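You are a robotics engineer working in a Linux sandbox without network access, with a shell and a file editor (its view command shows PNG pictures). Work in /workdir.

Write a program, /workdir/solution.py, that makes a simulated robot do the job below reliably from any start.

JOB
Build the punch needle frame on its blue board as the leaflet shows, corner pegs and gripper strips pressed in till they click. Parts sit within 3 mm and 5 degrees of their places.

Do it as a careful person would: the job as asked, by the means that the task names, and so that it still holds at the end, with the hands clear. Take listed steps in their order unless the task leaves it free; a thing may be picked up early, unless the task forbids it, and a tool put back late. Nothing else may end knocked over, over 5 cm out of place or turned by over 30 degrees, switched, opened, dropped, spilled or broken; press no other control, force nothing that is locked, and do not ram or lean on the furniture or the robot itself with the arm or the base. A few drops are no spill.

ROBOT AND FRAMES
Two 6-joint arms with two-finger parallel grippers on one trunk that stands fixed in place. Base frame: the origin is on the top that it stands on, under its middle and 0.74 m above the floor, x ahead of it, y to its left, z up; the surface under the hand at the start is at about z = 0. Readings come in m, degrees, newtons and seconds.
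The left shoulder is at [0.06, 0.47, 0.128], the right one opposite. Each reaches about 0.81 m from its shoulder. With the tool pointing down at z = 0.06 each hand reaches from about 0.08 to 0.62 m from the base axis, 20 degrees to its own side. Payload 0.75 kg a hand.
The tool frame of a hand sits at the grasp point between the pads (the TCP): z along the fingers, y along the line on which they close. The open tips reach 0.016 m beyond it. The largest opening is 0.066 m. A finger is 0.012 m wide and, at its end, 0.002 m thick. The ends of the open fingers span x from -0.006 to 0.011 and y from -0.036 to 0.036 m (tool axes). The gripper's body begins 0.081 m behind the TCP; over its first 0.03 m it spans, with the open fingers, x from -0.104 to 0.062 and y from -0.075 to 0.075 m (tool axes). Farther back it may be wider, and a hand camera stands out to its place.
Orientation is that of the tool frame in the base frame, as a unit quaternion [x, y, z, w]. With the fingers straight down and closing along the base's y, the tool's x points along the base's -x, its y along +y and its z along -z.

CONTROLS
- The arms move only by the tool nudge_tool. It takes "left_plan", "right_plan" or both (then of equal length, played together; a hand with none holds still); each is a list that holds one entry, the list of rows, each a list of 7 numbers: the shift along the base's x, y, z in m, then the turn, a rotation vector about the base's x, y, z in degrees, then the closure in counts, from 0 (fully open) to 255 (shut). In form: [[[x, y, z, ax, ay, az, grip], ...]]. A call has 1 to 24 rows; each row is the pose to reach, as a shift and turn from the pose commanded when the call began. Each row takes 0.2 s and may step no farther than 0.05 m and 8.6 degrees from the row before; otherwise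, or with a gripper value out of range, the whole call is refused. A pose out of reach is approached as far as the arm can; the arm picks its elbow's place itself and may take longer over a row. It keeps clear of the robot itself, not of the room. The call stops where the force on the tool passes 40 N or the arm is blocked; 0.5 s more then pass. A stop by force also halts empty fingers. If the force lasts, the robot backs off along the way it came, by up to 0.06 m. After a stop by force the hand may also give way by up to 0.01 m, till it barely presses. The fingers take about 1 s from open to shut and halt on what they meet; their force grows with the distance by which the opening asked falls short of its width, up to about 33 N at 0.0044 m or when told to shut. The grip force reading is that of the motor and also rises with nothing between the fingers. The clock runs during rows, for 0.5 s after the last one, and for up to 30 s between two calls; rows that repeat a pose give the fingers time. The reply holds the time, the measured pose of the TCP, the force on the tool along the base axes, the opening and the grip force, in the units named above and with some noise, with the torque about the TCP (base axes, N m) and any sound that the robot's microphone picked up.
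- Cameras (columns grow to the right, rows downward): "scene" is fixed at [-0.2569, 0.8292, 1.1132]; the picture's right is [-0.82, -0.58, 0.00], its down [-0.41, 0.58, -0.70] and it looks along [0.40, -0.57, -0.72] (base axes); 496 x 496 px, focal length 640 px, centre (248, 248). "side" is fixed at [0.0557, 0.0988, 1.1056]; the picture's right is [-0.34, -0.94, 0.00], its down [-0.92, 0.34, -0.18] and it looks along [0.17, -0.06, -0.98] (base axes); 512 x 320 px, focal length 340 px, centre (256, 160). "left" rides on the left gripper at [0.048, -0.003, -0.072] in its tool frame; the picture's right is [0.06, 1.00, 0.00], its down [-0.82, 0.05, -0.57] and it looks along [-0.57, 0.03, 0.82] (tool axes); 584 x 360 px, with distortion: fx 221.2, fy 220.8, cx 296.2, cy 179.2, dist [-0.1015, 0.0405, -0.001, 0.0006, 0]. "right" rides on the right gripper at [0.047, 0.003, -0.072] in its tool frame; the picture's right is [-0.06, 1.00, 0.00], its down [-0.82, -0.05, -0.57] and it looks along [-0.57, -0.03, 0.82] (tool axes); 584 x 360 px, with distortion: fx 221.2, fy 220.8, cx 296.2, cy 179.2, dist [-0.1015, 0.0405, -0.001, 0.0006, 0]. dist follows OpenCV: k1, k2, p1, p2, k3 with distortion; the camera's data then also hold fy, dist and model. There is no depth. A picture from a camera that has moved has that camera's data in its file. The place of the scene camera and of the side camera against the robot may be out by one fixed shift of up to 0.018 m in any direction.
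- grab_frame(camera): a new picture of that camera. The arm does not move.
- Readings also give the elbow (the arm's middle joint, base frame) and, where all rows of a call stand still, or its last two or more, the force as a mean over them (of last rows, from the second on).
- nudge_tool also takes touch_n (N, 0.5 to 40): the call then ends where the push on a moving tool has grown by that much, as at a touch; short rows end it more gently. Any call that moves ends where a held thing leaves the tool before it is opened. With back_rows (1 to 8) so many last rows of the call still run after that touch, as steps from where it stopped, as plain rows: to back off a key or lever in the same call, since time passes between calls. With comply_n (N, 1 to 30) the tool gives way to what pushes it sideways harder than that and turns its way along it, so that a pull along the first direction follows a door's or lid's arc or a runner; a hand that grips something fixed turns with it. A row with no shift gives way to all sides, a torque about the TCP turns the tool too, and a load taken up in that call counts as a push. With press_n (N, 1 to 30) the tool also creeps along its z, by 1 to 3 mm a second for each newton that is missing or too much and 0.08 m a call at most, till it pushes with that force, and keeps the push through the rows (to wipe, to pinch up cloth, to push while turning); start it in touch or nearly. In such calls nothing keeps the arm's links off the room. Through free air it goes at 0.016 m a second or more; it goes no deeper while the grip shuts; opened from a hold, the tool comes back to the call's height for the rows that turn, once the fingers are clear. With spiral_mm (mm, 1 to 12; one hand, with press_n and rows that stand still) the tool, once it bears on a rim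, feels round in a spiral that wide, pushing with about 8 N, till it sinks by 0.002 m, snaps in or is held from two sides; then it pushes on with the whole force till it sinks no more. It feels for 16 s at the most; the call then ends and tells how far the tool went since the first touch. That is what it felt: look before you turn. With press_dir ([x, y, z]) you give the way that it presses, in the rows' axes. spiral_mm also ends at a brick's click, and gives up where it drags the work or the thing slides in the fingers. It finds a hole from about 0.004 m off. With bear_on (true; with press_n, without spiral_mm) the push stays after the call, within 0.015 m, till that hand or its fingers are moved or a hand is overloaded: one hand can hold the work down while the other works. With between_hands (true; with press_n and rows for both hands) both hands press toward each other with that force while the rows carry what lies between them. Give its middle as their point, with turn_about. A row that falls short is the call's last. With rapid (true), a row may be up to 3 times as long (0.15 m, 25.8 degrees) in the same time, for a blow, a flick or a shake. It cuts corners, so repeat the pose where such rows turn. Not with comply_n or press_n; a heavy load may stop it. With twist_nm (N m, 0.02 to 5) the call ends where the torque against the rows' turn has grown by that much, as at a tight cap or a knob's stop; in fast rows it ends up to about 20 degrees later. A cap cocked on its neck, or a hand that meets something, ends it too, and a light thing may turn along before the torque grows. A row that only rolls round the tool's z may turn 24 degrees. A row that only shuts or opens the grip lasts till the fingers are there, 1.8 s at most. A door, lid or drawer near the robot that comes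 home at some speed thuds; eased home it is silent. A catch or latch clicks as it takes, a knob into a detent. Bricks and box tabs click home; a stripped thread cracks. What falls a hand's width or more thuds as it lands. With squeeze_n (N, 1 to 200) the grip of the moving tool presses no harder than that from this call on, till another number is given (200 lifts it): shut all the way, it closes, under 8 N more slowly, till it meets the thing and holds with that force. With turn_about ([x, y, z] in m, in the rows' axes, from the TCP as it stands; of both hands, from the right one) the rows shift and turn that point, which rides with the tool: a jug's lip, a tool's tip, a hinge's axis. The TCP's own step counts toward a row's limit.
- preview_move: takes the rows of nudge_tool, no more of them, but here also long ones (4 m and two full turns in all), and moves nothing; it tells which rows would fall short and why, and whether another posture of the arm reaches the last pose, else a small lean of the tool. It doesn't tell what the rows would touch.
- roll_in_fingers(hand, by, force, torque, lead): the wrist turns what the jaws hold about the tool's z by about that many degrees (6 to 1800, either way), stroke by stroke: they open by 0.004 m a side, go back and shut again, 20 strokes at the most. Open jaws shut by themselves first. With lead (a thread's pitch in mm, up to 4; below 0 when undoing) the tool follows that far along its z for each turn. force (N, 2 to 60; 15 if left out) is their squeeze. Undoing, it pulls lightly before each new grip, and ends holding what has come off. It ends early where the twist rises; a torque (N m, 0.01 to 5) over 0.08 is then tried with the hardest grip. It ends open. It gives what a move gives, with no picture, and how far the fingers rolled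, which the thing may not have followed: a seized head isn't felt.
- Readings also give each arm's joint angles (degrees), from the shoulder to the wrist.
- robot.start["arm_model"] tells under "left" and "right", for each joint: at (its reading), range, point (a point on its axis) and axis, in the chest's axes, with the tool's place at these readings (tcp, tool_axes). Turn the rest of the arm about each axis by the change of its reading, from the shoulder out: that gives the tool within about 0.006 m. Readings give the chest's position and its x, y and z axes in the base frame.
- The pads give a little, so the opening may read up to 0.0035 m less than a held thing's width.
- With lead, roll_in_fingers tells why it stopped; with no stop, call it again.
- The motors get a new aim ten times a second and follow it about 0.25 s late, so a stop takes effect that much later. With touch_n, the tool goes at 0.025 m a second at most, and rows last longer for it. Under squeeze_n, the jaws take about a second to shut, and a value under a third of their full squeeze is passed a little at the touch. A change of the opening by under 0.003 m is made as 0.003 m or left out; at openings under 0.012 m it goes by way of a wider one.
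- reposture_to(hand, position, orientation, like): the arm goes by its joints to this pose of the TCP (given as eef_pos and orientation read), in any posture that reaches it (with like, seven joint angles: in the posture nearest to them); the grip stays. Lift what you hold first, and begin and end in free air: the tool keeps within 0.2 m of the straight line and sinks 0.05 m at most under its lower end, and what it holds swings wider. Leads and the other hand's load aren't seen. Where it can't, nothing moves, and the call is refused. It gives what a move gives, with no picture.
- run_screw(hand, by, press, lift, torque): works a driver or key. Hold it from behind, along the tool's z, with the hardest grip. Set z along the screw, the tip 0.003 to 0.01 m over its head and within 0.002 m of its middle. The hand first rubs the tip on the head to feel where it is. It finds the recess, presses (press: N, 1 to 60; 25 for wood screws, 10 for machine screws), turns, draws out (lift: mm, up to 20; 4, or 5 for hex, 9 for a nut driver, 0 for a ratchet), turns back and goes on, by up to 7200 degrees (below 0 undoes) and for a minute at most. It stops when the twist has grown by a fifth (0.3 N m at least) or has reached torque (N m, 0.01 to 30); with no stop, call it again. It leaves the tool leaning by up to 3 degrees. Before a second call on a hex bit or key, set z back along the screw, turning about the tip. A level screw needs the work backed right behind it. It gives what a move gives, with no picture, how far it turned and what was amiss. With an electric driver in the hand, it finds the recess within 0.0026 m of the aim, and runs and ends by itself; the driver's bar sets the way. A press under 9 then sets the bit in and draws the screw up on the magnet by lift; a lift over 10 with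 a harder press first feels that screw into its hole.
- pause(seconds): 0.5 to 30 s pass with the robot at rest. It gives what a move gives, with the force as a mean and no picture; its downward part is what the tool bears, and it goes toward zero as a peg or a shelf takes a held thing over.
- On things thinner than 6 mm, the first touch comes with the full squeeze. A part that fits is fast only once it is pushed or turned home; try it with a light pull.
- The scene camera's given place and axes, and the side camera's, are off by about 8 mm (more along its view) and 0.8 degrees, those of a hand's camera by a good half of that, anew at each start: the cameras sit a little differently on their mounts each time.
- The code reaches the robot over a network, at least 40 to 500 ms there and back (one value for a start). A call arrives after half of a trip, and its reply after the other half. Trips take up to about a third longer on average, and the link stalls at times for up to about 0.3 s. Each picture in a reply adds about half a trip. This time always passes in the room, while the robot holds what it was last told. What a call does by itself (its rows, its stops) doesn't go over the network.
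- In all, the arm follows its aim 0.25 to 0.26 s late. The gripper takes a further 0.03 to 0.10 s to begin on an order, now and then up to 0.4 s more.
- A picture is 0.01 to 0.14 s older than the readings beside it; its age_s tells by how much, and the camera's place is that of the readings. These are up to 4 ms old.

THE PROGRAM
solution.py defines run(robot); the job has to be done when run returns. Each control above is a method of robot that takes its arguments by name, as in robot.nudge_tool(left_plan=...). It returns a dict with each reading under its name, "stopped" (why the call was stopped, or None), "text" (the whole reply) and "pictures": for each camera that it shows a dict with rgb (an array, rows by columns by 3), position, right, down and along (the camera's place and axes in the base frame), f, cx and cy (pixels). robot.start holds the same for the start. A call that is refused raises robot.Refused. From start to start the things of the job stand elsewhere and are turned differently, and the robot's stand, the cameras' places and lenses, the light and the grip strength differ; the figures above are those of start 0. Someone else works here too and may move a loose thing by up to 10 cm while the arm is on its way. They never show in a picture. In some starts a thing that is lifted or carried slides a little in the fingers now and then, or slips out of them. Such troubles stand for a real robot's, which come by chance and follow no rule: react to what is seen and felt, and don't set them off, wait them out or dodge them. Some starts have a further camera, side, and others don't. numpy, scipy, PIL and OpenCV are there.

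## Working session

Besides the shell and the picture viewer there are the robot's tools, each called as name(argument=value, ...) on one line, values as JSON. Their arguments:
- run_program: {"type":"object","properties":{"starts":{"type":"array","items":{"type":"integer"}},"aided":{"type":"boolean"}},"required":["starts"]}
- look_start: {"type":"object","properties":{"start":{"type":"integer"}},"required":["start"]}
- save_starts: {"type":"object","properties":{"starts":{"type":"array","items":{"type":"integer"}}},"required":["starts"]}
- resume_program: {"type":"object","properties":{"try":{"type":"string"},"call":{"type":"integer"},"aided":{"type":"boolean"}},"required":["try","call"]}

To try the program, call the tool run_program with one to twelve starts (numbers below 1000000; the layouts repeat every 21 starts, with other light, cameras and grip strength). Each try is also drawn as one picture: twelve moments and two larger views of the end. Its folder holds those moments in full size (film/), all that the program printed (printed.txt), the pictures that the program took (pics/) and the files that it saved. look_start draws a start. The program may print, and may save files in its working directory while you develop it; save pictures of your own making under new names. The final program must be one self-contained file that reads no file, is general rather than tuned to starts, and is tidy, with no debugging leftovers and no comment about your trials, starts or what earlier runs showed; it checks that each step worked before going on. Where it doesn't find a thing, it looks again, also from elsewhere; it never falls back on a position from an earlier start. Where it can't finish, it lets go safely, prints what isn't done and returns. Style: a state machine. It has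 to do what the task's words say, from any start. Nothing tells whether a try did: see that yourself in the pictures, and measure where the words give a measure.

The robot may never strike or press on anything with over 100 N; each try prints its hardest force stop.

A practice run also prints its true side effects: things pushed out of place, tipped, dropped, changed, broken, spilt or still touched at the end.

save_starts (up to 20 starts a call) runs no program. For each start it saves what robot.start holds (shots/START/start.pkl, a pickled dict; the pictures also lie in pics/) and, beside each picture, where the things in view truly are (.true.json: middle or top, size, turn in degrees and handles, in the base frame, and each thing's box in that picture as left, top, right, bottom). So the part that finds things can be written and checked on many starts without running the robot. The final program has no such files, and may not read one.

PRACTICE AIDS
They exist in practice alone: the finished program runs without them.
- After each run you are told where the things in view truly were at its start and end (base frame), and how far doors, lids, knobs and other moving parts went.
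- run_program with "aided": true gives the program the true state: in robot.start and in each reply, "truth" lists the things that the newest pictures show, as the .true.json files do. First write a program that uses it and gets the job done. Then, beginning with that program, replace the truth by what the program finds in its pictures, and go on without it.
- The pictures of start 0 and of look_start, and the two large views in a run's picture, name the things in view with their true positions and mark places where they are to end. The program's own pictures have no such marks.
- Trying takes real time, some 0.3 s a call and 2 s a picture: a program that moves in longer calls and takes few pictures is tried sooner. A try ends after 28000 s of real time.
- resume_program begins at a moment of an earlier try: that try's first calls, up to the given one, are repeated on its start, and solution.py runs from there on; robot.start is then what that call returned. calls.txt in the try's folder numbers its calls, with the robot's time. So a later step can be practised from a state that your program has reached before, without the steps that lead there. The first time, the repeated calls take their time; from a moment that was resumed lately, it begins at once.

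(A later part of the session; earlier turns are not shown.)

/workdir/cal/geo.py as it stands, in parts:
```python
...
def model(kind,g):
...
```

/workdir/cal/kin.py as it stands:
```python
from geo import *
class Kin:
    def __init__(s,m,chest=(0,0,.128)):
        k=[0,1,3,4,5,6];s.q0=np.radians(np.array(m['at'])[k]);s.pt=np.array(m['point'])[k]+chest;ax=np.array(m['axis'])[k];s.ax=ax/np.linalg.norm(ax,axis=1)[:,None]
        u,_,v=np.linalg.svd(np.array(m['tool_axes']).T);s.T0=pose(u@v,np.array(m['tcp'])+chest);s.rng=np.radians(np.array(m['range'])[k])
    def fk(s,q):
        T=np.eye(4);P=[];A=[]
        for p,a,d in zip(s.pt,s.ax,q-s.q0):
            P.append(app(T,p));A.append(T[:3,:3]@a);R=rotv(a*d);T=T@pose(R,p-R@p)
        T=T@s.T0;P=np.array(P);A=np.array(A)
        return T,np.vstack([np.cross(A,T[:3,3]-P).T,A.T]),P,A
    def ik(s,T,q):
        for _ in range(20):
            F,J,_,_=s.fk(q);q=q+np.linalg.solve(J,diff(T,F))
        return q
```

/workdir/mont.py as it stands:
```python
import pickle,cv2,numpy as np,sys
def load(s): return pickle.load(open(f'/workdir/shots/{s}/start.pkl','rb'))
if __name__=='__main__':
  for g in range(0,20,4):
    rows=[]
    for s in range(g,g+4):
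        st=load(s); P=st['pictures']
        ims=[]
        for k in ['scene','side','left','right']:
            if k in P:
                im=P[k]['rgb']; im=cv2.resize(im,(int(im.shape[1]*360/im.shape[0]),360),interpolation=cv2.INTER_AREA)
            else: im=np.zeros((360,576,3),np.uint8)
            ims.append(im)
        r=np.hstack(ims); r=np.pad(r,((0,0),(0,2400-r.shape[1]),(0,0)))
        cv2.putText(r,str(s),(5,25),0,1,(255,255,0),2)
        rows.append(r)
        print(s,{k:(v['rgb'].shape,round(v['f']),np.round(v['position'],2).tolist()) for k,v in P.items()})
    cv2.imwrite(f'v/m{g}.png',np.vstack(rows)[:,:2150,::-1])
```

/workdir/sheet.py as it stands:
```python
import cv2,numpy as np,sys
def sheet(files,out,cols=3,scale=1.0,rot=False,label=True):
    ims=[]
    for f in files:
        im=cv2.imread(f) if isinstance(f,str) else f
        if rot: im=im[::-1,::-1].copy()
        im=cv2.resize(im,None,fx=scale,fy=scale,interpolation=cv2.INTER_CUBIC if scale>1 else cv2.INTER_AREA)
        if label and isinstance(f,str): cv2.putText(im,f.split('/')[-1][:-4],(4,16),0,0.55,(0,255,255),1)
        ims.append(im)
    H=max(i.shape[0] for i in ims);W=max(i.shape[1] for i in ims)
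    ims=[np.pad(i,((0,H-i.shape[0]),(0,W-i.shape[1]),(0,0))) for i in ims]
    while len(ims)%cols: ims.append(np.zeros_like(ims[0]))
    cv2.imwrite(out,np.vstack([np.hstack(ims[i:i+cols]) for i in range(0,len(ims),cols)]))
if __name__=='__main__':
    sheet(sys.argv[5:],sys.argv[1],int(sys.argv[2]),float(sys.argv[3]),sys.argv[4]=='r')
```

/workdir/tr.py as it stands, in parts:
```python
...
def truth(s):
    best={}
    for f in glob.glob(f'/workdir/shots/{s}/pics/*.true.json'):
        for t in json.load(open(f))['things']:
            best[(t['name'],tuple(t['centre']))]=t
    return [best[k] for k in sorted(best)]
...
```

```bash
cd /workdir; export OMP_NUM_THREADS=1; cat exp/e3.py; cat cal/k2.py | head -30; python3 - <<'E'
import pickle
L=pickle.load(open('/workdir/runs/006_start1/log.pkl','rb'))
print(L[20][2]['text'])
E
```

```text
import cv2
def rotv(v): return cv2.Rodrigues(np.asarray(v,float).reshape(3,1))[0]
def run(robot):
    sys.path.insert(0,'/workdir/cal')
    from kin import Kin,pose,diff,bump
    D=Dev(robot);out=open('out.txt','w')
    np.set_printoptions(suppress=True,linewidth=200,precision=2)
    K={h:Kin(robot.start['arm_model'][h]) for h in('left','right')}
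    def T(h): p,R=D.pose(h);return pose(R.as_matrix(),p)
    def Q(h): return K[h].ik(T(h),np.radians(np.array(D.last[h+'_joint angles'])[[0,1,3,4,5,6]]))
    try:
        D.go('right',[0.3,-0.35,0.22],ori())
        D.go('left',[0.3,0.15,0.15],ori(-45));D.call('pause',seconds=1)
        for k in range(3):
            for sg in(1,-1):
                D.rel('left',np.array([-.05,.15,-.03])*sg,np.array([0,0,-60])*sg,hold=0);q0=Q('left');s=''
                for _ in range(3):
                    D.call('pause',seconds=.5);s+=str(np.degrees(Q('left')-q0))
                print('big',np.degrees(Q('left')),s,file=out)
        D.shot('left');D.call('pause',seconds=.5)
        for j in range(6):
            q0=Q('left');J=K['left'].fk(q0)[1];seq=[];c=0
            st=.25 if j in(1,2) else .15
            for sg in [3,3]+[1]*3+[-1]*9+[1]*8+[-5]:
                d=J[:,j]*np.radians(st*sg);c+=st*sg
                D.rel('left',d[:3],np.degrees(d[3:]),hold=1);dq=np.degrees(Q('left')-q0);seq.append(c-dq[j])
            print('joint',j,np.array(seq),'others',dq,file=out)
        D.go('left',[0.3,0.12,0.16],ori(-90))
        # handover posture
        def tool(z,x,p):
            z=np.array(z,float);z/=np.linalg.norm(z);x=np.array(x,float);x-=z*(x@z);x/=np.linalg.norm(x);return Rot.from_matrix(np.array([x,np.cross(z,x),z]).T)
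        c=np.array([.25,0,.13]);s=np.sqrt(.5)
        zl=np.array([0,-s,-s]);zr=np.array([0,s,-s])
        D.go('left',c-zl*.08,tool(zl,[0,1,-1],0),g=150);D.go('left',c-zl*.08,tool(zl,[0,1,-1],0))
        print('left',D.last['left_joint angles'],D.last['left_eef_pos'],file=out)
        D.go('right',[0.28,-.15,.18],ori(-90));D.go('right',c-zr*.01,tool(zr,[0,1,1],0),g=220);D.go('right',c-zr*.01,tool(zr,[0,1,1],0))
        print('right',D.last['right_joint angles'],D.last['right_eef_pos'],file=out)
        for cam in('left','right','scene','side'):D.shot(cam)
        r=D.call('preview_move',left_plan=[[[*map(float,zl*k*.01),0,0,0,150] for k in range(1,10)]]);print(r['text'],file=out)
        for k in range(5):
            r=D.rel('left',zl*.01);print(r['stopped'],[l for l in r['text'].split('\n') if 'reach' in l or 'near' in l or 'short' in l],r['left_eef_pos'],r['left_ft_force'],file=out)
        for cam in('left','right','scene','side'):D.shot(cam)
        D.rel('left',-zl*.12);D.shot('left');D.shot('right')
        D.go('left',[0.3,0.2,0.2],ori(-90));D.go('right',[0.3,-0.02,0.2],ori(-90));D.shot('scene');D.shot('side')
        D.go('right',[0.3,-0.1,0.1],ori(0),g=0);D.go('left',[0.3,0.1,0.15],ori(-90,55));D.shot('left')
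    finally: D.save()
from kin import *
import sys
np.set_printoptions(suppress=True,linewidth=200,precision=2)
def rd(r,h): return pose(Rot.from_quat(r[h+'_orientation']).as_matrix(),r[h+'_eef_pos'])
for run in('005_start0','005_start21'):
  L=pickle.load(open(f'/workdir/runs/{run}/log.pkl','rb'))
  for h in('left','right'):
    K=Kin(L[0][2]['arm_model'][h]);cmd=rd(L[0][2],h);q=K.q0.copy();qc=q.copy();D=[]
    for n,kw,r in L[1:]:
        if h+'_plan' in kw:
            row=np.array(kw[h+'_plan'][0][-1]);cmd=bump(cmd,np.r_[row[:3],np.radians(row[3:6])])
            qr=np.radians(np.array(r[h+'_joint angles'])[[0,1,3,4,5,6]]);q1=K.ik(rd(r,h),qr);qc1=K.ik(cmd,qr)
            D.append(np.degrees(np.r_[qc1-qc,q1-qc1,q1-q,q1]));q=q1;qc=qc1
    D=np.array(D);print(run,h)
    for j in range(6):
        s=''
        for sg in(1,-1):
            m=D[:,j]*sg>1.5;s+=f' big{sg:+d}: {D[m,6+j].mean():.2f} sd {D[m,6+j].std():.2f}'
            m=(D[:,12+j]*sg>.05)&(abs(D[:,j])<.6)&(D[:,j]*sg>.02)
            if m.sum()>2: s+=f' small: {D[m,6+j].mean():.2f} sd {D[m,6+j].std():.2f} |'
        print(j,s)
    if run=='005_start0' and h=='left':
        for d in D[:18]:print(d[:6].round(0),d[6:12])
        for d in D[-24:]:print(d[:6],d[6:12])
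t: 34.3
left_eef_pos: [0.2487, 0.3005, 0.1231]
left_orientation: [0.792, 0.61, -0.013, -0.017]
left_ft_force: [3.3, -4.0, 0.9]
left_ft_torque: [0.13, 0.07, 0.01]
left_grip_width: 0.066
left_finger_force: 0.1
left_joint angles: [41.1, -14.5, 0.0, 126.2, 1.1, 70.5, -64.2]
left_elbow: [0.0469, 0.4819, 0.4331]
right_eef_pos: [0.2997, -0.3489, 0.2231]
right_orientation: [0.002, 1.0, 0.002, -0.003]
right_ft_force: [2.1, 1.3, -0.5]
right_ft_torque: [-0.01, 0.01, -0.01]
right_grip_width: 0.066
right_finger_force: 0.0
right_joint angles: [26.6, -17.0, 0.0, 108.8, 0.3, 88.4, 26.8]
right_elbow: [0.0331, -0.4839, 0.4319]
left joints allow a turn about the tool's z of: [110.0, -240.0]
chest position: [0.0, -0.0001, 0.128]
chest axes: [[1.0, 0.0, 0.0], [0.0, 1.0, 0.0], [0.0, 0.0, 1.0]]
```

```bash
cd /workdir; cat runs/006_start1/out.txt; cd cal; python3 k2.py | head -34
```

```text
big [ 41.08 -14.5  126.24   1.29  70.19 -64.38] [-0.09 -0.22  0.26  0.05 -0.27 -0.11][-0.09 -0.24  0.3   0.05 -0.29 -0.11][-0.11 -0.25  0.32  0.05 -0.28 -0.13]
big [52.71  8.15 93.89  0.81 77.56  7.46] [ 0.11  0.23 -0.37 -0.    0.14  0.11][ 0.11  0.16 -0.29  0.04 -0.03  0.1 ][ 0.11  0.19 -0.37  0.04  0.02  0.1 ]
big [ 41.16 -14.45 126.16   1.1   70.53 -64.23] [-0.07 -0.2   0.33 -0.   -0.13 -0.07][-0.05 -0.21  0.36 -0.   -0.15 -0.05][-0.05 -0.23  0.39 -0.   -0.15 -0.06]
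big [52.54  8.18 93.89  0.81 77.53  7.29] [ 0.03  0.25 -0.36 -0.    0.11  0.03][ 0.02  0.27 -0.4  -0.    0.13  0.02][ 0.03  0.31 -0.47 -0.    0.16  0.03]
big [ 40.98 -14.82 126.46   1.11  70.49 -64.42] [-0.12 -0.25  0.19  0.02 -0.05 -0.29][-0.12 -0.27  0.23  0.02 -0.07 -0.29][-0.14 -0.3   0.28  0.02 -0.09 -0.31]
big [52.56  8.53 93.64  0.82 77.42  7.31] [ 0.01  0.1  -0.16 -0.    0.06  0.01][ 0.03  0.12 -0.23 -0.    0.1   0.03][ 0.03  0.16 -0.3  -0.    0.13  0.04]
joint 0 [ 0.2   0.1   0.1   0.1  -0.   -0.16 -0.31 -0.35 -0.49 -0.47 -0.34 -0.37 -0.41 -0.42 -0.26 -0.11 -0.05  0.02 -0.02  0.01 -0.03 -0.   -0.42] others [ 0.87  0.39 -0.27  0.03  0.39  0.25]
joint 1 [ 0.26  0.48  0.65  0.34  0.53  0.2  -0.02 -0.28 -0.51 -0.77 -1.04 -1.23 -1.25 -1.5  -1.22 -0.98 -0.66 -0.42 -0.15  0.11  0.37  0.49 -0.77] others [-0.29  1.52 -0.21  0.    0.28 -0.19]
joint 2 [ 0.51  0.48  0.43  0.46  0.09 -0.14 -0.41 -0.16 -0.35 -0.25 -0.28 -0.4  -0.34 -0.38 -0.05  0.2   0.43  0.4   0.16  0.47  0.19  0.38 -0.08] others [-0.1  -0.22  0.83  0.14 -0.15 -0.03]
joint 3 [ 0.09  0.11  0.32  0.47  0.04 -0.11  0.06 -0.09 -0.24  0.03 -0.12 -0.   -0.09  0.06  0.27  0.36  0.14  0.29  0.44  0.07  0.22  0.37 -0.06] others [ 0.03 -0.22 -0.06  0.51 -0.02 -0.08]
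joint 4 [ 0.36  0.3   0.46  0.06  0.18  0.04 -0.11 -0.29 -0.49 -0.65 -0.83 -0.21 -0.34 -0.47 -0.32 -0.18 -0.02  0.13  0.31  0.12  0.27  0.44 -0.32] others [-0.03  0.05 -0.15 -0.01  0.77 -0.01]
joint 5 [ 0.2   0.4   0.3  -0.25 -0.11 -0.25 -0.43 -0.62 -0.52 -0.67 -0.79 -0.48 -0.62 -0.56 -0.37 -0.21 -0.32 -0.17 -0.01 -0.22 -0.06 -0.16 -0.67] others [ 0.18 -0.01 -0.07 -0.31 -0.26  1.12]
left [55.3, -1.8, 0.0, 111.8, 41.3, 38.1, -61.1] [0.2482, 0.055, 0.1867]
right [59.6, 9.6, 0.0, 108.2, 46.3, 29.6, 115.3] [0.2497, -0.0064, 0.1326]
every row is in reach
None [] [0.248, 0.0521, 0.19] [-0.3, 2.8, 1.1]
None [] [0.2489, 0.0453, 0.1805] [-3.2, 4.4, 0.3]
None [] [0.2485, 0.0387, 0.1736] [-1.6, 5.3, 0.3]
None [] [0.2485, 0.031, 0.166] [-0.9, 5.6, 0.3]
None [] [0.2488, 0.0239, 0.1599] [-2.9, 5.0, 0.5]
005_start0 left
0  big+1: -0.53 sd 0.63 small: -0.85 sd 0.04 | big-1: -0.29 sd 0.31 small: -0.48 sd 0.05 |
1  big+1: -0.97 sd 0.70 small: -0.43 sd 0.17 | big-1: 0.46 sd 0.44 small: 0.64 sd 0.36 |
2  big+1: -0.70 sd 0.71 small: -0.84 sd 0.07 | big-1: 0.03 sd 0.74 small: -0.13 sd 0.13 |
3  big+1: 0.30 sd 0.76 big-1: 0.77 sd 0.53
4  big+1: 0.89 sd 0.68 small: 1.68 sd 0.09 | big-1: 1.88 sd 1.26 small: 2.10 sd 0.09 |
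5  big+1: -0.56 sd 0.63 small: -1.29 sd 0.14 | big-1: -0.37 sd 0.86 small: -0.93 sd 0.06 |
[-23. -15.  32.  20.   5. -18.] [-0.29  0.35  0.3   0.11 -0.28  0.23]
[ -8. -20.  25.  -4.  -2. -11.] [-0.35  0.48 -1.14  0.63  0.93  0.79]
[ 25.  37. -46.  10.  -1.  29.] [-0.33 -1.41  1.38  0.05 -0.71  0.18]
[ -3.  -8.  22. -26. -29. -10.] [0.18 1.24 0.03 0.39 0.16 0.  ]
[-22. -28.  35.   0. -10. -22.] [-0.53  0.24 -0.42  0.83  0.83 -0.87]
[-10.  11.   5.   6.   3. -12.] [-0.66 -1.69 -0.08  0.74  0.74 -0.38]
[13. 11. -7. 11.  9.  8.] [-0.72 -1.75  0.83  0.39  0.56 -0.4 ]
[ -2. -22.  22. -18. -32. -86.] [-0.61  0.51 -1.36  1.06  3.46 -1.12]
[ 21.  20. -20. -20.  24.  28.] [-0.72 -0.9  -0.09  1.31  1.33 -1.49]
[ 10. -21.  24.   3. -12.  -9.] [-1.35  0.22 -1.43  1.49  2.79 -2.23]
[ -2.  23. -44.  16.   6.   9.] [-0.39 -0.1  -0.71  1.34  1.78 -1.25]
[ -7.  30. -40.  -9.  28.   2.] [-0.38 -0.04 -0.41  1.49  1.22 -0.75]
[ -3. -58.  71.  12. -31. -93.] [ 0.02  1.28 -1.68 -0.14  2.83  0.26]
[  9.  -8.  24. -13. -28. -13.] [ 0.77  0.33 -1.61 -0.21  3.96  0.72]
[ -2.  30. -60.  -2.  60.  99.] [-0.34 -0.18 -0.91  1.08  1.77 -0.99]
[-13. -14.  27.  14. -29. 109.] [ 0.1  -0.24  0.1  -0.2   0.7  -0.11]
[-23.   2.   5.  12.  -9.  11.] [ 0.19 -2.02 -0.11 -1.1   0.99  0.35]
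[ 29.   2. -21. -11.  20. -35.] [-0.31 -1.12  0.43  0.42  0.04  0.23]
[ 0.   -0.06 -0.11  0.    0.17 -0.  ] [-0.56  0.16 -0.61  1.45  1.66 -0.96]
[ 0.   -0.06 -0.11  0.    0.17 -0.  ] [-0.57  0.26 -0.55  1.48  1.62 -0.98]
[ 0.   -0.06 -0.11  0.    0.17 -0.  ] [-0.58  0.3  -0.49  1.5   1.62 -0.99]
[ 0.   -0.06 -0.11  0.    0.17 -0.  ] [-0.55  0.37 -0.39  1.41  1.59 -0.93]
[ 0.   -0.06 -0.11  0.    0.17 -0.  ] [-0.58  0.38 -0.21  1.45  1.61 -0.97]
[ 0.   -0.06 -0.11  0.    0.17 -0.  ] [-0.59  0.46 -0.16  1.5   1.72 -0.99]
[ 0.   -0.06 -0.11  0.    0.17 -0.  ] [-0.64  0.47 -0.26  1.5   1.81 -1.03]
[ 0.   -0.06 -0.11  0.    0.17 -0.  ] [-0.63  0.56 -0.24  1.5   1.71 -1.02]
[-0.    0.06  0.11 -0.   -0.17  0.  ] [-0.63  0.44 -0.31  1.47  1.78 -1.01]
```

```bash
mkdir -p /workdir/src /workdir/dev; cd /workdir
cat > src/a_math.py <<'E'
import itertools
from dataclasses import dataclass, field

import cv2
import numpy as np
from scipy.spatial.transform import Rotation

cv2.setNumThreads(1)

# ------------------------------------------------------------------ poses

X, Y, Z = np.eye(3)
DOWN = np.diag([-1.0, 1.0, -1.0])
DEG = np.pi / 180
norm = np.linalg.norm


def unit(v):
    return v / np.maximum(norm(v, axis=-1, keepdims=True), 1e-12)


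def wrap(angle):
    return (angle + np.pi) % (2 * np.pi) - np.pi


def skew(v):
    return np.array([[0, -v[2], v[1]], [v[2], 0, -v[0]], [-v[1], v[0], 0]])


def turn(rotvec):
    return cv2.Rodrigues(np.asarray(rotvec, float).reshape(3, 1))[0]


def turn_of(R):
    return Rotation.from_matrix(R).as_rotvec()


def swing(a, b):
    """The shortest turn that takes the unit vector a to b, as a rotation vector."""
    axis = np.cross(a, b)
    return unit(axis) * np.arctan2(norm(axis), a @ b)


def pose(p=(0, 0, 0), R=np.eye(3)):
    T = np.eye(4)
    T[:3, :3], T[:3, 3] = R, p
    return T


def flat(x, y, z, yaw):
    return pose((x, y, z), turn(Z * yaw))


def heading(T):
    return np.arctan2(T[1, 0], T[0, 0])


def inverse(T):
    return pose(-T[:3, :3].T @ T[:3, 3], T[:3, :3].T)


def carry(T, points):
    return np.asarray(points) @ T[:3, :3].T + T[:3, 3]


def shifted(T, shift):
    return pose(T[:3, 3] + shift, T[:3, :3])


def nudged(T, step):
    """T after a shift (step[:3]) and a turn about its own origin (step[3:])."""
    return pose(T[:3, 3] + step[:3], turn(step[3:]) @ T[:3, :3])


def step_between(A, B):
    return np.r_[B[:3, 3] - A[:3, 3], turn_of(B[:3, :3] @ A[:3, :3].T)]


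def twists(point, R=np.eye(3)):
    """Maps a shift and a turn about `point`, in the axes R, to a twist about the origin."""
    out = np.zeros((6, 6))
    out[:3, :3] = out[3:, 3:] = R
    out[:3, 3:] = skew(point) @ R
    return out
E
cat > src/c_arm.py <<'E'

# ------------------------------------------------------------------ arms

FULL_OPENING = 0.066
JOINT_LOW = np.array([-170, -85, 8, -110, 14, -168]) * DEG
JOINT_HIGH = np.array([170, 78, 160, 110, 122, 168]) * DEG
PLAY = np.array([0.2, 0.7, 0.35, 0.15, 0.3, 0.22]) * DEG
LINK_WEIGHTS = (7.8, 4.9, 3.9, 5.9)


class Chain:
    """Waist, shoulder, elbow and a ball wrist; all angles are zero with the arm straight up."""

    def __init__(self, model, chest):
        point = np.array(model["point"]) + chest
        self.shoulder = point[1]
        self.upper = norm(point[3] - point[1])
        self.fore = norm(point[5] - point[3])
        self.hand = norm(model["tcp"] + chest - point[5])

    def forward(self, q):
        """The tool's pose, and a point on and the direction of each joint's axis."""
        R, p = np.eye(3), self.shoulder
        points, axes = [], []
        for angle, axis, length in zip(q, (Z, Y, Y, Z, Y, Z), (0, self.upper, self.fore, 0, 0, self.hand)):
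            points.append(p)
            axes.append(R @ axis)
            R = R @ turn(axis * angle)
            p = p + R[:, 2] * length
        return pose(p, R), np.array(points), np.array(axes)

    def inverse(self, T):
        w = T[:3, 3] - self.hand * T[:3, 2] - self.shoulder
        a, b = self.upper, self.fore
        elbow = np.arccos(np.clip((w @ w - a * a - b * b) / (2 * a * b), -1, 1))
        waist = np.arctan2(w[1], w[0])
        lift = np.arctan2(norm(w[:2]), w[2]) - np.arctan2(b * np.sin(elbow), a + b * np.cos(elbow))
        R = (turn(Z * waist) @ turn(Y * (lift + elbow))).T @ T[:3, :3]
        return np.array([waist, lift, elbow, np.arctan2(R[1, 2], R[0, 2]),
                         np.arccos(np.clip(R[2, 2], -1, 1)), np.arctan2(R[2, 1], -R[2, 0])])

    def margin(self, T):
        """How far the posture for T is from the nearest joint limit, as an angle."""
        q = self.inverse(T)
        room = np.minimum(q - JOINT_LOW, JOINT_HIGH - q)
        room[2] -= 10 * DEG
        return room.min()

    def gravity(self, q):
        T, p, axes = self.forward(q)
        centres = np.array([(p[1] + p[2]) / 2, (p[2] + p[3]) / 2, p[4], (p[4] + T[:3, 3]) / 2])
        torque = np.zeros(6)
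        for joint, first in ((1, 0), (2, 1), (3, 3), (4, 3)):
            lever = np.dot(LINK_WEIGHTS[first:], centres[first:] - p[joint])
            torque[joint] = lever[0] * axes[joint, 1] - lever[1] * axes[joint, 0]
        return torque


def spread(T):
    """Splits a tool's orientation into its lean from straight down and its yaw."""
    lean = swing(-Z, T[:3, 2])
    return lean, heading(turn(-lean) @ T[:3, :3] @ DOWN)


def pointing(yaw, lean=(0, 0, 0)):
    return turn(lean) @ turn(Z * yaw) @ DOWN


class Arm:
    """Moves one arm in the terms of its own readings, making up for the friction in its joints."""

    def __init__(self, robot, name):
        self.robot, self.name = robot, name
        start = robot.start
        self.chain = Chain(start["arm_model"][name], np.array(start["chest position"]))
        self.lead = np.zeros(6)
        self.grip = 0
        self.read(start)

    def read(self, reply):
        self.reply = reply
        R = Rotation.from_quat(reply[self.name + "_orientation"]).as_matrix()
        self.T = pose(reply[self.name + "_eef_pos"], R)
        self.q = self.chain.inverse(self.T)
        self.width = reply[self.name + "_grip_width"]
        self.force = np.array(reply.get(self.name + "_mean force", reply[self.name + "_ft_force"]))

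    def send(self, steps, **options):
        """Plays shifts and turns from the present command."""
        rows = [[*map(float, s[:3]), *map(float, s[3:] / DEG), int(self.grip)] for s in steps]
        self.read(self.robot.nudge_tool(**{self.name + "_plan": [rows]}, **options))
        return self.reply

    def rest(self, seconds=0.5):
        self.read(self.robot.pause(seconds=seconds))

    def follow(self, postures, hold=1, **options):
        """Runs through the postures; each joint's command leads by the play in the way it turns."""
        before, lead = self.q, self.lead
        origin = self.chain.forward(before + lead)[0]
        steps, last, way = [], before, np.zeros(6)
        for q in postures:
            moving = abs(q - last) > 0.03 * DEG
            way = np.where(moving, np.sign(q - last), way)
            lead = np.where(moving, way * PLAY, lead)
            last = np.where(moving, q, last)
            steps.append(step_between(origin, self.chain.forward(q + lead)[0]))
        reply = self.send(steps + steps[-1:] * hold, **options)
        left_over = np.clip(postures[-1] + lead - self.q, -PLAY, PLAY)
        self.lead = np.where(abs(self.q - before) > 0.5 * DEG, lead, left_over)
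        return reply

    def line(self, start, goal, stride, stride_turn=6.5 * DEG):
        """Postures along a straight way between two poses, turning the way the wrist allows."""
        (lean0, yaw0), (lean1, yaw1) = spread(start), spread(goal)
        q0, q1 = self.chain.inverse(start), self.chain.inverse(goal)
        expected = (q1[0] - q1[5]) - (q0[0] - q0[5])
        swept = expected + wrap(yaw1 - yaw0 - expected)
        shift = goal[:3, 3] - start[:3, 3]
        count = int(max(norm(shift) / stride, np.hypot(swept, norm(lean1 - lean0)) / stride_turn)) + 1
        return [self.chain.inverse(pose(start[:3, 3] + s * shift, pointing(yaw0 + s * swept, lean0 + s * (lean1 - lean0))))
                for s in np.arange(1, count + 1) / count]

    def travel(self, goals, stride=0.03, **options):
        """Goes through the poses on straight lines; false if something stopped the arm."""
        postures = []
        for start, goal in zip([self.T, *goals], goals):
            postures += self.line(start, goal, stride)
        for part in np.array_split(postures, len(postures) // 22 + 1):
            if self.follow(part, **options)["stopped"]:
                return False
        return True

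    def set_opening(self, width, **options):
        self.grip = round(255 * (1 - np.clip(width / FULL_OPENING, 0, 1)))
        return self.send([np.zeros(6)] * 2, **options)
E
cat > dev/log.py <<'E'

# ---- dev only
import pickle, time, os, sys
class LogRobot:
    def __init__(s, robot):
        s.r=robot; s.start=robot.start; s.Refused=robot.Refused; s.n=0; s.f=open('log.pkl','wb'); s.put('start',{},robot.start)
    def put(s,name,kw,r):
        r=dict(r)
        if r.get('pictures'): r['pictures']={k:{a:b for a,b in p.items() if a!='rgb'} for k,p in r['pictures'].items()}
        pickle.dump((s.n,name,kw,r),s.f); s.f.flush()
    def __getattr__(s,name):
        def f(**kw):
            s.n+=1
            r=getattr(s.r,name)(**kw); s.put(name,kw,r)
            for p in (r.get('pictures') or {}).values(): p['n']=s.n
            return r
        return f
E
cat > dev/e_survey.py <<'E'
def view(target,yaw,dist,slant=0):
    sight=np.array([-np.sin(16*DEG),0,np.cos(16*DEG)])
    R=turn(Z*yaw)@turn(Y*(16*DEG-slant))@DOWN
    return pose(np.array(target)-R@(sight*dist+[.047,0,-.071]),R)
def run(robot):
    sys.path.insert(0,'/workdir')
    from tr import truth
    st=int(os.getcwd().split('start')[-1]); TR=truth(st%21)
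    robot=LogRobot(robot)
    A={h:Arm(robot,h) for h in('left','right')}
    def shot(a,T):
        if a.chain.margin(T)<0: print('unreach',a.name,T[:3,3].round(2),(a.chain.inverse(T)/DEG).round()); return False
        z=max(a.T[2,3],T[2,3]); way=[T] if abs(a.T[2,3]-T[2,3])<.05 else [pose([*a.T[:2,3],z],a.T[:3,:3]),T] if T[2,3]>a.T[2,3] else [pose([*T[:2,3],z],T[:3,:3]),T]
        if not a.travel(way): print('stopped',a.reply['stopped'])
        a.rest(); robot.grab_frame(camera=a.name); return True
    A['right'].travel([pose([.3,-.36,.22],pointing(0))])
    for h,s in(('left',1),('right',-1)):
        a=A[h]
        for x,y,yaw,sl in((.28,.02,-90,15),(.28,.16,-90,0),(.3,.3,-90,0),(.3,.44,-90,0),(.42,.36,0,0),(.38,.1,0,10),(.2,.14,0,0),(.09,.17,0,-10)):
            shot(a,view((x,y*s,0),yaw*s*DEG,.32,sl*DEG))
        for t in TR:
            c=np.array(t['centre'])
            if not any(k in t['name'] for k in('bar','strip','peg')) or (c[1]>.02)!=(h=='left'): continue
            for yaw in (t.get('yaw',0)+np.array([0,180,90,-90])):
                T=view(c,yaw*DEG,.14 if 'peg' in t['name'] else .17)
                if a.chain.margin(T)>0 and abs(a.chain.inverse(T)[5])<2.2 and norm(T[:2,3])>.16: shot(a,T);break
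        T=pose([.3,.3*s,.2],pointing(-s*45*DEG));shot(a,T)
        for w in(.03,.012): a.set_opening(w);a.rest();robot.grab_frame(camera=h)
E
cat > build.sh <<'E'
#!/bin/bash
# build.sh files... -> solution.py
cd /workdir; cat "$@" > solution.py; python3 -c "import ast;ast.parse(open('solution.py').read())" && wc -l solution.py
E
chmod +x build.sh; ./build.sh src/a_math.py src/c_arm.py dev/log.py dev/e_survey.py
python3 - <<'E'
import sys;sys.path.insert(0,'/workdir')
from solution import *
from mont import load
np.set_printoptions(suppress=True,precision=3)
class R: start=load(0)
for h,s in(('left',1),('right',-1)):
    a=Arm(R,h);print(a.q/DEG,R.start[h+'_joint angles'],step_between(a.T,a.chain.forward(a.q)[0]),a.chain.gravity(a.q),a.chain.upper,a.chain.fore,a.chain.hand)
    for x,y,yaw,sl in((.28,.02,-90,15),(.28,.16,-90,0),(.3,.3,-90,0),(.3,.44,-90,0),(.42,.36,0,0),(.38,.1,0,10),(.2,.14,0,0),(.09,.17,0,-10)):
        T=view((x,y*s,0),yaw*s*DEG,.32,sl*DEG);print(T[:3,3],T[:3,2],(a.chain.inverse(T)/DEG).round(),round(a.chain.margin(T)/DEG))
E
```

```text
265 solution.py
[-61.756  40.849  28.474   0.024 111.445 -61.747] [61.7, 29.8, 0.0, 39.5, 0.1, 111.6, 61.7] [0. 0. 0. 0. 0. 0.] [ 0.     7.152  3.43  -0.    -0.008  0.   ] 0.3058802053092027 0.29998989982997765 0.19972128078900353
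[0.28  0.057 0.237] [-0.     0.017 -1.   ] [-62.  35.  43.   0. 102.  28.] 20
[0.28  0.134 0.239] [-0.     0.276 -0.961] [-61.  29.  54.   8. 111.  31.] 11
[0.3   0.274 0.239] [-0.     0.276 -0.961] [-46.   9.  81.  11. 102.  45.] 20
[0.3   0.414 0.239] [-0.     0.276 -0.961] [-25.  -7.  97.  15.  96.  66.] 26
[0.446 0.36  0.239] [-0.276  0.    -0.961] [-14.  31.  51.  -4. 113. -15.] 9
[0.364 0.1   0.24 ] [-0.105  0.    -0.995] [-49.  42.  32.  -5. 110. -50.] 12
[0.226 0.14  0.239] [-0.276  0.    -0.961] [-56.  19.  69. -14. 101. -58.] 21
[0.157 0.17  0.231] [-0.438  0.    -0.899] [-58.  10.  84. -22. 100. -60.] 22
[39.698 14.501 75.054 -0.133 91.002 39.697] [39.7, 3.2, 0.0, 86.3, -0.1, 91.0, 39.6] [-0. -0.  0. -0.  0.  0.] [ 0.     5.093  3.668  0.001 -0.006  0.   ] 0.30591680241529723 0.2999234235600814 0.19970851258772118
[ 0.28  -0.057  0.237] [-0.    -0.017 -1.   ] [ 62.  35.  43.  -0. 102. -28.] 20
[ 0.28  -0.134  0.239] [-0.    -0.276 -0.961] [ 61.  30.  53.  -8. 111. -31.] 11
[ 0.3   -0.274  0.239] [-0.    -0.276 -0.961] [ 46.   9.  81. -11. 102. -45.] 20
[ 0.3   -0.414  0.239] [-0.    -0.276 -0.961] [ 25.  -7.  97. -15.  96. -66.] 26
[ 0.446 -0.36   0.239] [-0.276  0.    -0.961] [ 14.  31.  51.   4. 113.  15.] 9
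[ 0.364 -0.1    0.24 ] [-0.105  0.    -0.995] [ 49.  42.  32.   5. 110.  50.] 12
[ 0.226 -0.14   0.239] [-0.276  0.    -0.961] [ 56.  19.  69.  14. 101.  58.] 21
[ 0.157 -0.17   0.231] [-0.438  0.    -0.899] [ 58.  10.  84.  22. 100.  60.] 22
```

```bash
cd /workdir; sed -i 's/stride_turn=6.5 \* DEG/stride_turn=5.8 * DEG/; s/np.hypot(swept, norm(lean1 - lean0)) \/ stride_turn/(abs(swept) + norm(lean1 - lean0)) \/ stride_turn/' src/c_arm.py; ./build.sh src/a_math.py src/c_arm.py dev/log.py dev/e_survey.py
```

```text
265 solution.py
```

run_program(starts=[43,48,53])

```text
start 43: the program ran to its end; ended at 160 s after 110 calls; force stops 0; side effects: none; picture: runs/007_start43/film.png
truly, at the start (base frame, m): long frame bar middle [0.232, 0.395, 0.02], turned -90.0 degrees; short frame bar middle [0.313, 0.392, 0.02], turned 85.0 degrees; short frame bar middle [0.382, 0.385, 0.02], turned -90.0 degrees; long gripper strip middle [0.217, -0.14, 0.015], turned -90.0 degrees; long gripper strip middle [0.275, -0.14, 0.015], turned -90.0 degrees; short gripper strip middle [0.15, -0.02, 0.007], turned -100.0 degrees; short gripper strip middle [0.391, -0.14, 0.015], turned -90.0 degrees; corner peg middle [0.181, -0.136, 0.017], turned 127.0 degrees; corner peg middle [0.165, -0.181, 0.011], turned 143.0 degrees; corner peg middle [0.45, -0.25, 0.017], turned 87.0 degrees; corner peg middle [0.416, -0.308, 0.017], turned 69.0 degrees; long frame bar middle [0.327, 0.031, 0.02], turned 178.0 degrees; frame kit board middle [0.317, 0.105, 0.016], turned -90.0 degrees; frame leaflet middle [0.61, 0.107, 0.133], turned -98.0 degrees; cream napkin middle [0.327, -0.442, 0.022], its own corners [[0.408, -0.372, 0.001], [0.369, -0.493, 0.001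], [0.342, -0.557, 0.001], [0.297, -0.387, 0.045]], 24% lying open
truly, at the end (base frame, m): long frame bar middle [0.219, 0.33, 0.02], turned -90.0 degrees; short frame bar middle [0.313, 0.392, 0.02], turned 85.0 degrees; short frame bar middle [0.382, 0.385, 0.02], turned -90.0 degrees; long gripper strip middle [0.217, -0.14, 0.015], turned -90.0 degrees; long gripper strip middle [0.275, -0.14, 0.015], turned -90.0 degrees; short gripper strip middle [0.15, -0.02, 0.007], turned -100.0 degrees; short gripper strip middle [0.391, -0.14, 0.015], turned -90.0 degrees; corner peg middle [0.18, -0.137, 0.017], turned -153.0 degrees; corner peg middle [0.165, -0.181, 0.011], turned 144.0 degrees; corner peg middle [0.449, -0.25, 0.017], turned 158.0 degrees; corner peg middle [0.415, -0.307, 0.017], turned 140.0 degrees; long frame bar middle [0.327, 0.031, 0.02], turned 178.0 degrees; cream napkin middle [0.327, -0.442, 0.022], its own corners [[0.408, -0.372, 0.001], [0.369, -0.493, 0.001], [0.342, -0.557, 0.001], [0.297, -0.387, 0.045]], 24% lying open; frame kit board middle [0.317, 0.105, 0.016], turned -90.0 degrees; frame leaflet middle [0.61, 0.107, 0.133], turned -98.0 degrees; yellow t-shirt middle [0.286, 0.68, 0.032], its own corners (two of the hem, then the upper outer ends) [[0.29, 0.601, 0.001], [0.282, 0.673, 0.001], [0.384, 0.729, 0.001], [0.209, 0.625, 0.001]], the middle of its top edge [0.308, 0.764, 0.005], 20% lying open

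start 48: the program ran to its end; ended at 151 s after 108 calls; force stops 0; side effects: none; picture: runs/007_start48/film.png
truly, at the start (base frame, m): long frame bar middle [0.232, 0.395, 0.02], turned -90.0 degrees; short frame bar middle [0.307, 0.385, 0.02], turned -90.0 degrees; short frame bar middle [0.413, 0.461, 0.02], turned -54.0 degrees; long gripper strip middle [0.187, -0.167, 0.015], turned 71.0 degrees; long gripper strip middle [0.275, -0.14, 0.015], turned -90.0 degrees; short gripper strip middle [0.333, -0.14, 0.015], turned -90.0 degrees; short gripper strip middle [0.473, -0.276, 0.007], turned -88.0 degrees; corner peg middle [0.124, -0.202, 0.009], turned 117.0 degrees; corner peg middle [0.144, -0.326, 0.009], turned -105.0 degrees; corner peg middle [0.423, -0.175, 0.017], turned 179.0 degrees; corner peg middle [0.313, -0.224, 0.017], turned 102.0 degrees; long frame bar middle [0.311, 0.103, 0.02], turned 148.0 degrees; frame kit board middle [0.317, 0.105, 0.016], turned -90.0 degrees; frame leaflet middle [0.613, 0.112, 0.133], turned -95.0 degrees; cream napkin middle [0.327, -0.442, 0.022], its own corners [[0.408, -0.372, 0.001], [0.369, -0.493, 0.001], [0.342, -0.557, 0.001], [0.297, -0.387, 0.045]], 24% lying open
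truly, at the end (base frame, m): long frame bar middle [0.232, 0.395, 0.02], turned -90.0 degrees; short frame bar middle [0.307, 0.385, 0.02], turned -90.0 degrees; short frame bar middle [0.413, 0.461, 0.02], turned -54.0 degrees; long gripper strip middle [0.187, -0.167, 0.015], turned 71.0 degrees; long gripper strip middle [0.275, -0.14, 0.015], turned -90.0 degrees; short gripper strip middle [0.333, -0.14, 0.015], turned -90.0 degrees; short gripper strip middle [0.473, -0.276, 0.007], turned -88.0 degrees; corner peg middle [0.124, -0.202, 0.009], turned 117.0 degrees; corner peg middle [0.144, -0.326, 0.009], turned -105.0 degrees; corner peg middle [0.423, -0.175, 0.017], turned 179.0 degrees; corner peg middle [0.313, -0.224, 0.017], turned 102.0 degrees; long frame bar middle [0.311, 0.103, 0.02], turned 148.0 degrees; cream napkin middle [0.327, -0.442, 0.022], its own corners [[0.408, -0.372, 0.001], [0.369, -0.493, 0.001], [0.342, -0.557, 0.001], [0.297, -0.387, 0.045]], 24% lying open; frame kit board middle [0.317, 0.105, 0.016], turned -90.0 degrees; frame leaflet middle [0.613, 0.112, 0.133], turned -95.0 degrees; yellow t-shirt middle [0.286, 0.68, 0.032], its own corners (two of the hem, then the upper outer ends) [[0.29, 0.601, 0.001], [0.282, 0.673, 0.001], [0.384, 0.729, 0.001], [0.209, 0.625, 0.001]], the middle of its top edge [0.308, 0.764, 0.005], 20% lying open

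start 53: the program ran to its end; ended at 133 s after 105 calls; force stops 0; side effects: none; picture: runs/007_start53/film.png
truly, at the start (base frame, m): long frame bar middle [0.232, 0.395, 0.02], turned -90.0 degrees; short frame bar middle [0.307, 0.385, 0.02], turned -90.0 degrees; short frame bar middle [0.411, 0.418, 0.02], turned -77.0 degrees; long gripper strip middle [0.091, -0.276, 0.007], turned -88.0 degrees; long gripper strip middle [0.254, -0.145, 0.015], turned -91.0 degrees; short gripper strip middle [0.142, -0.094, 0.011], turned 57.0 degrees; short gripper strip middle [0.455, -0.204, 0.015], turned -160.0 degrees; corner peg middle [0.194, -0.347, 0.009], turned -14.0 degrees; corner peg middle [0.281, -0.325, 0.017], turned 52.0 degrees; corner peg middle [0.476, -0.172, 0.009], turned -17.0 degrees; corner peg middle [0.301, -0.242, 0.017], turned 13.0 degrees; long frame bar middle [0.376, 0.044, 0.02], turned -84.0 degrees; frame kit board middle [0.317, 0.105, 0.016], turned -90.0 degrees; frame leaflet middle [0.605, 0.113, 0.133], turned -89.0 degrees; cream napkin middle [0.327, -0.442, 0.022], its own corners [[0.408, -0.372, 0.001], [0.369, -0.493, 0.001], [0.342, -0.557, 0.001], [0.297, -0.387, 0.045]], 24% lying open
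truly, at the end (base frame, m): long frame bar middle [0.232, 0.395, 0.02], turned -90.0 degrees; short frame bar middle [0.307, 0.385, 0.02], turned -90.0 degrees; short frame bar middle [0.411, 0.418, 0.02], turned -77.0 degrees; long gripper strip middle [0.091, -0.276, 0.007], turned -88.0 degrees; long gripper strip middle [0.254, -0.145, 0.015], turned -91.0 degrees; short gripper strip middle [0.142, -0.094, 0.011], turned 57.0 degrees; short gripper strip middle [0.455, -0.204, 0.015], turned -160.0 degrees; corner peg middle [0.194, -0.347, 0.009], turned -14.0 degrees; corner peg middle [0.281, -0.325, 0.017], turned 52.0 degrees; corner peg middle [0.476, -0.172, 0.009], turned -17.0 degrees; corner peg middle [0.301, -0.242, 0.017], turned 13.0 degrees; long frame bar middle [0.376, 0.044, 0.02], turned -84.0 degrees; frame kit board middle [0.317, 0.105, 0.016], turned -90.0 degrees; cream napkin middle [0.327, -0.442, 0.022], its own corners [[0.408, -0.372, 0.001], [0.369, -0.493, 0.001], [0.342, -0.557, 0.001], [0.297, -0.387, 0.045]], 24% lying open; frame leaflet middle [0.605, 0.113, 0.133], turned -89.0 degrees; punch needle middle [0.853, -0.179, 0.011], turned 0.0 degrees
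```

```bash
cd /workdir; ls runs/007_start43/pics | grep png | tr '\n' ' '; python3 -c "
from sheet import sheet
import glob
f=sorted(x for x in glob.glob('runs/007_start43/pics/*.png') if '000_' not in x)
sheet([x for x in f if 'left' in x][:12],'v/a.png',3,1,True)
sheet([x for x in f if 'right' in x][:16],'v/b.png',3,1,True)
"
```

```text
000_left.png 000_right.png 000_scene.png 000_side.png 005_left.png 008_left.png 012_left.png 015_left.png 019_left.png 022_left.png 026_left.png 030_left.png 035_left.png 039_left.png 046_left.png 052_left.png 055_left.png 059_left.png 062_left.png 066_right.png 069_right.png 073_right.png 076_right.png 080_right.png 084_right.png 087_right.png 091_right.png 096_right.png 099_right.png 103_right.png 106_right.png 110_right.png 113_right.png 118_right.png 121_right.png 126_right.png 129_right.png 133_right.png 
```

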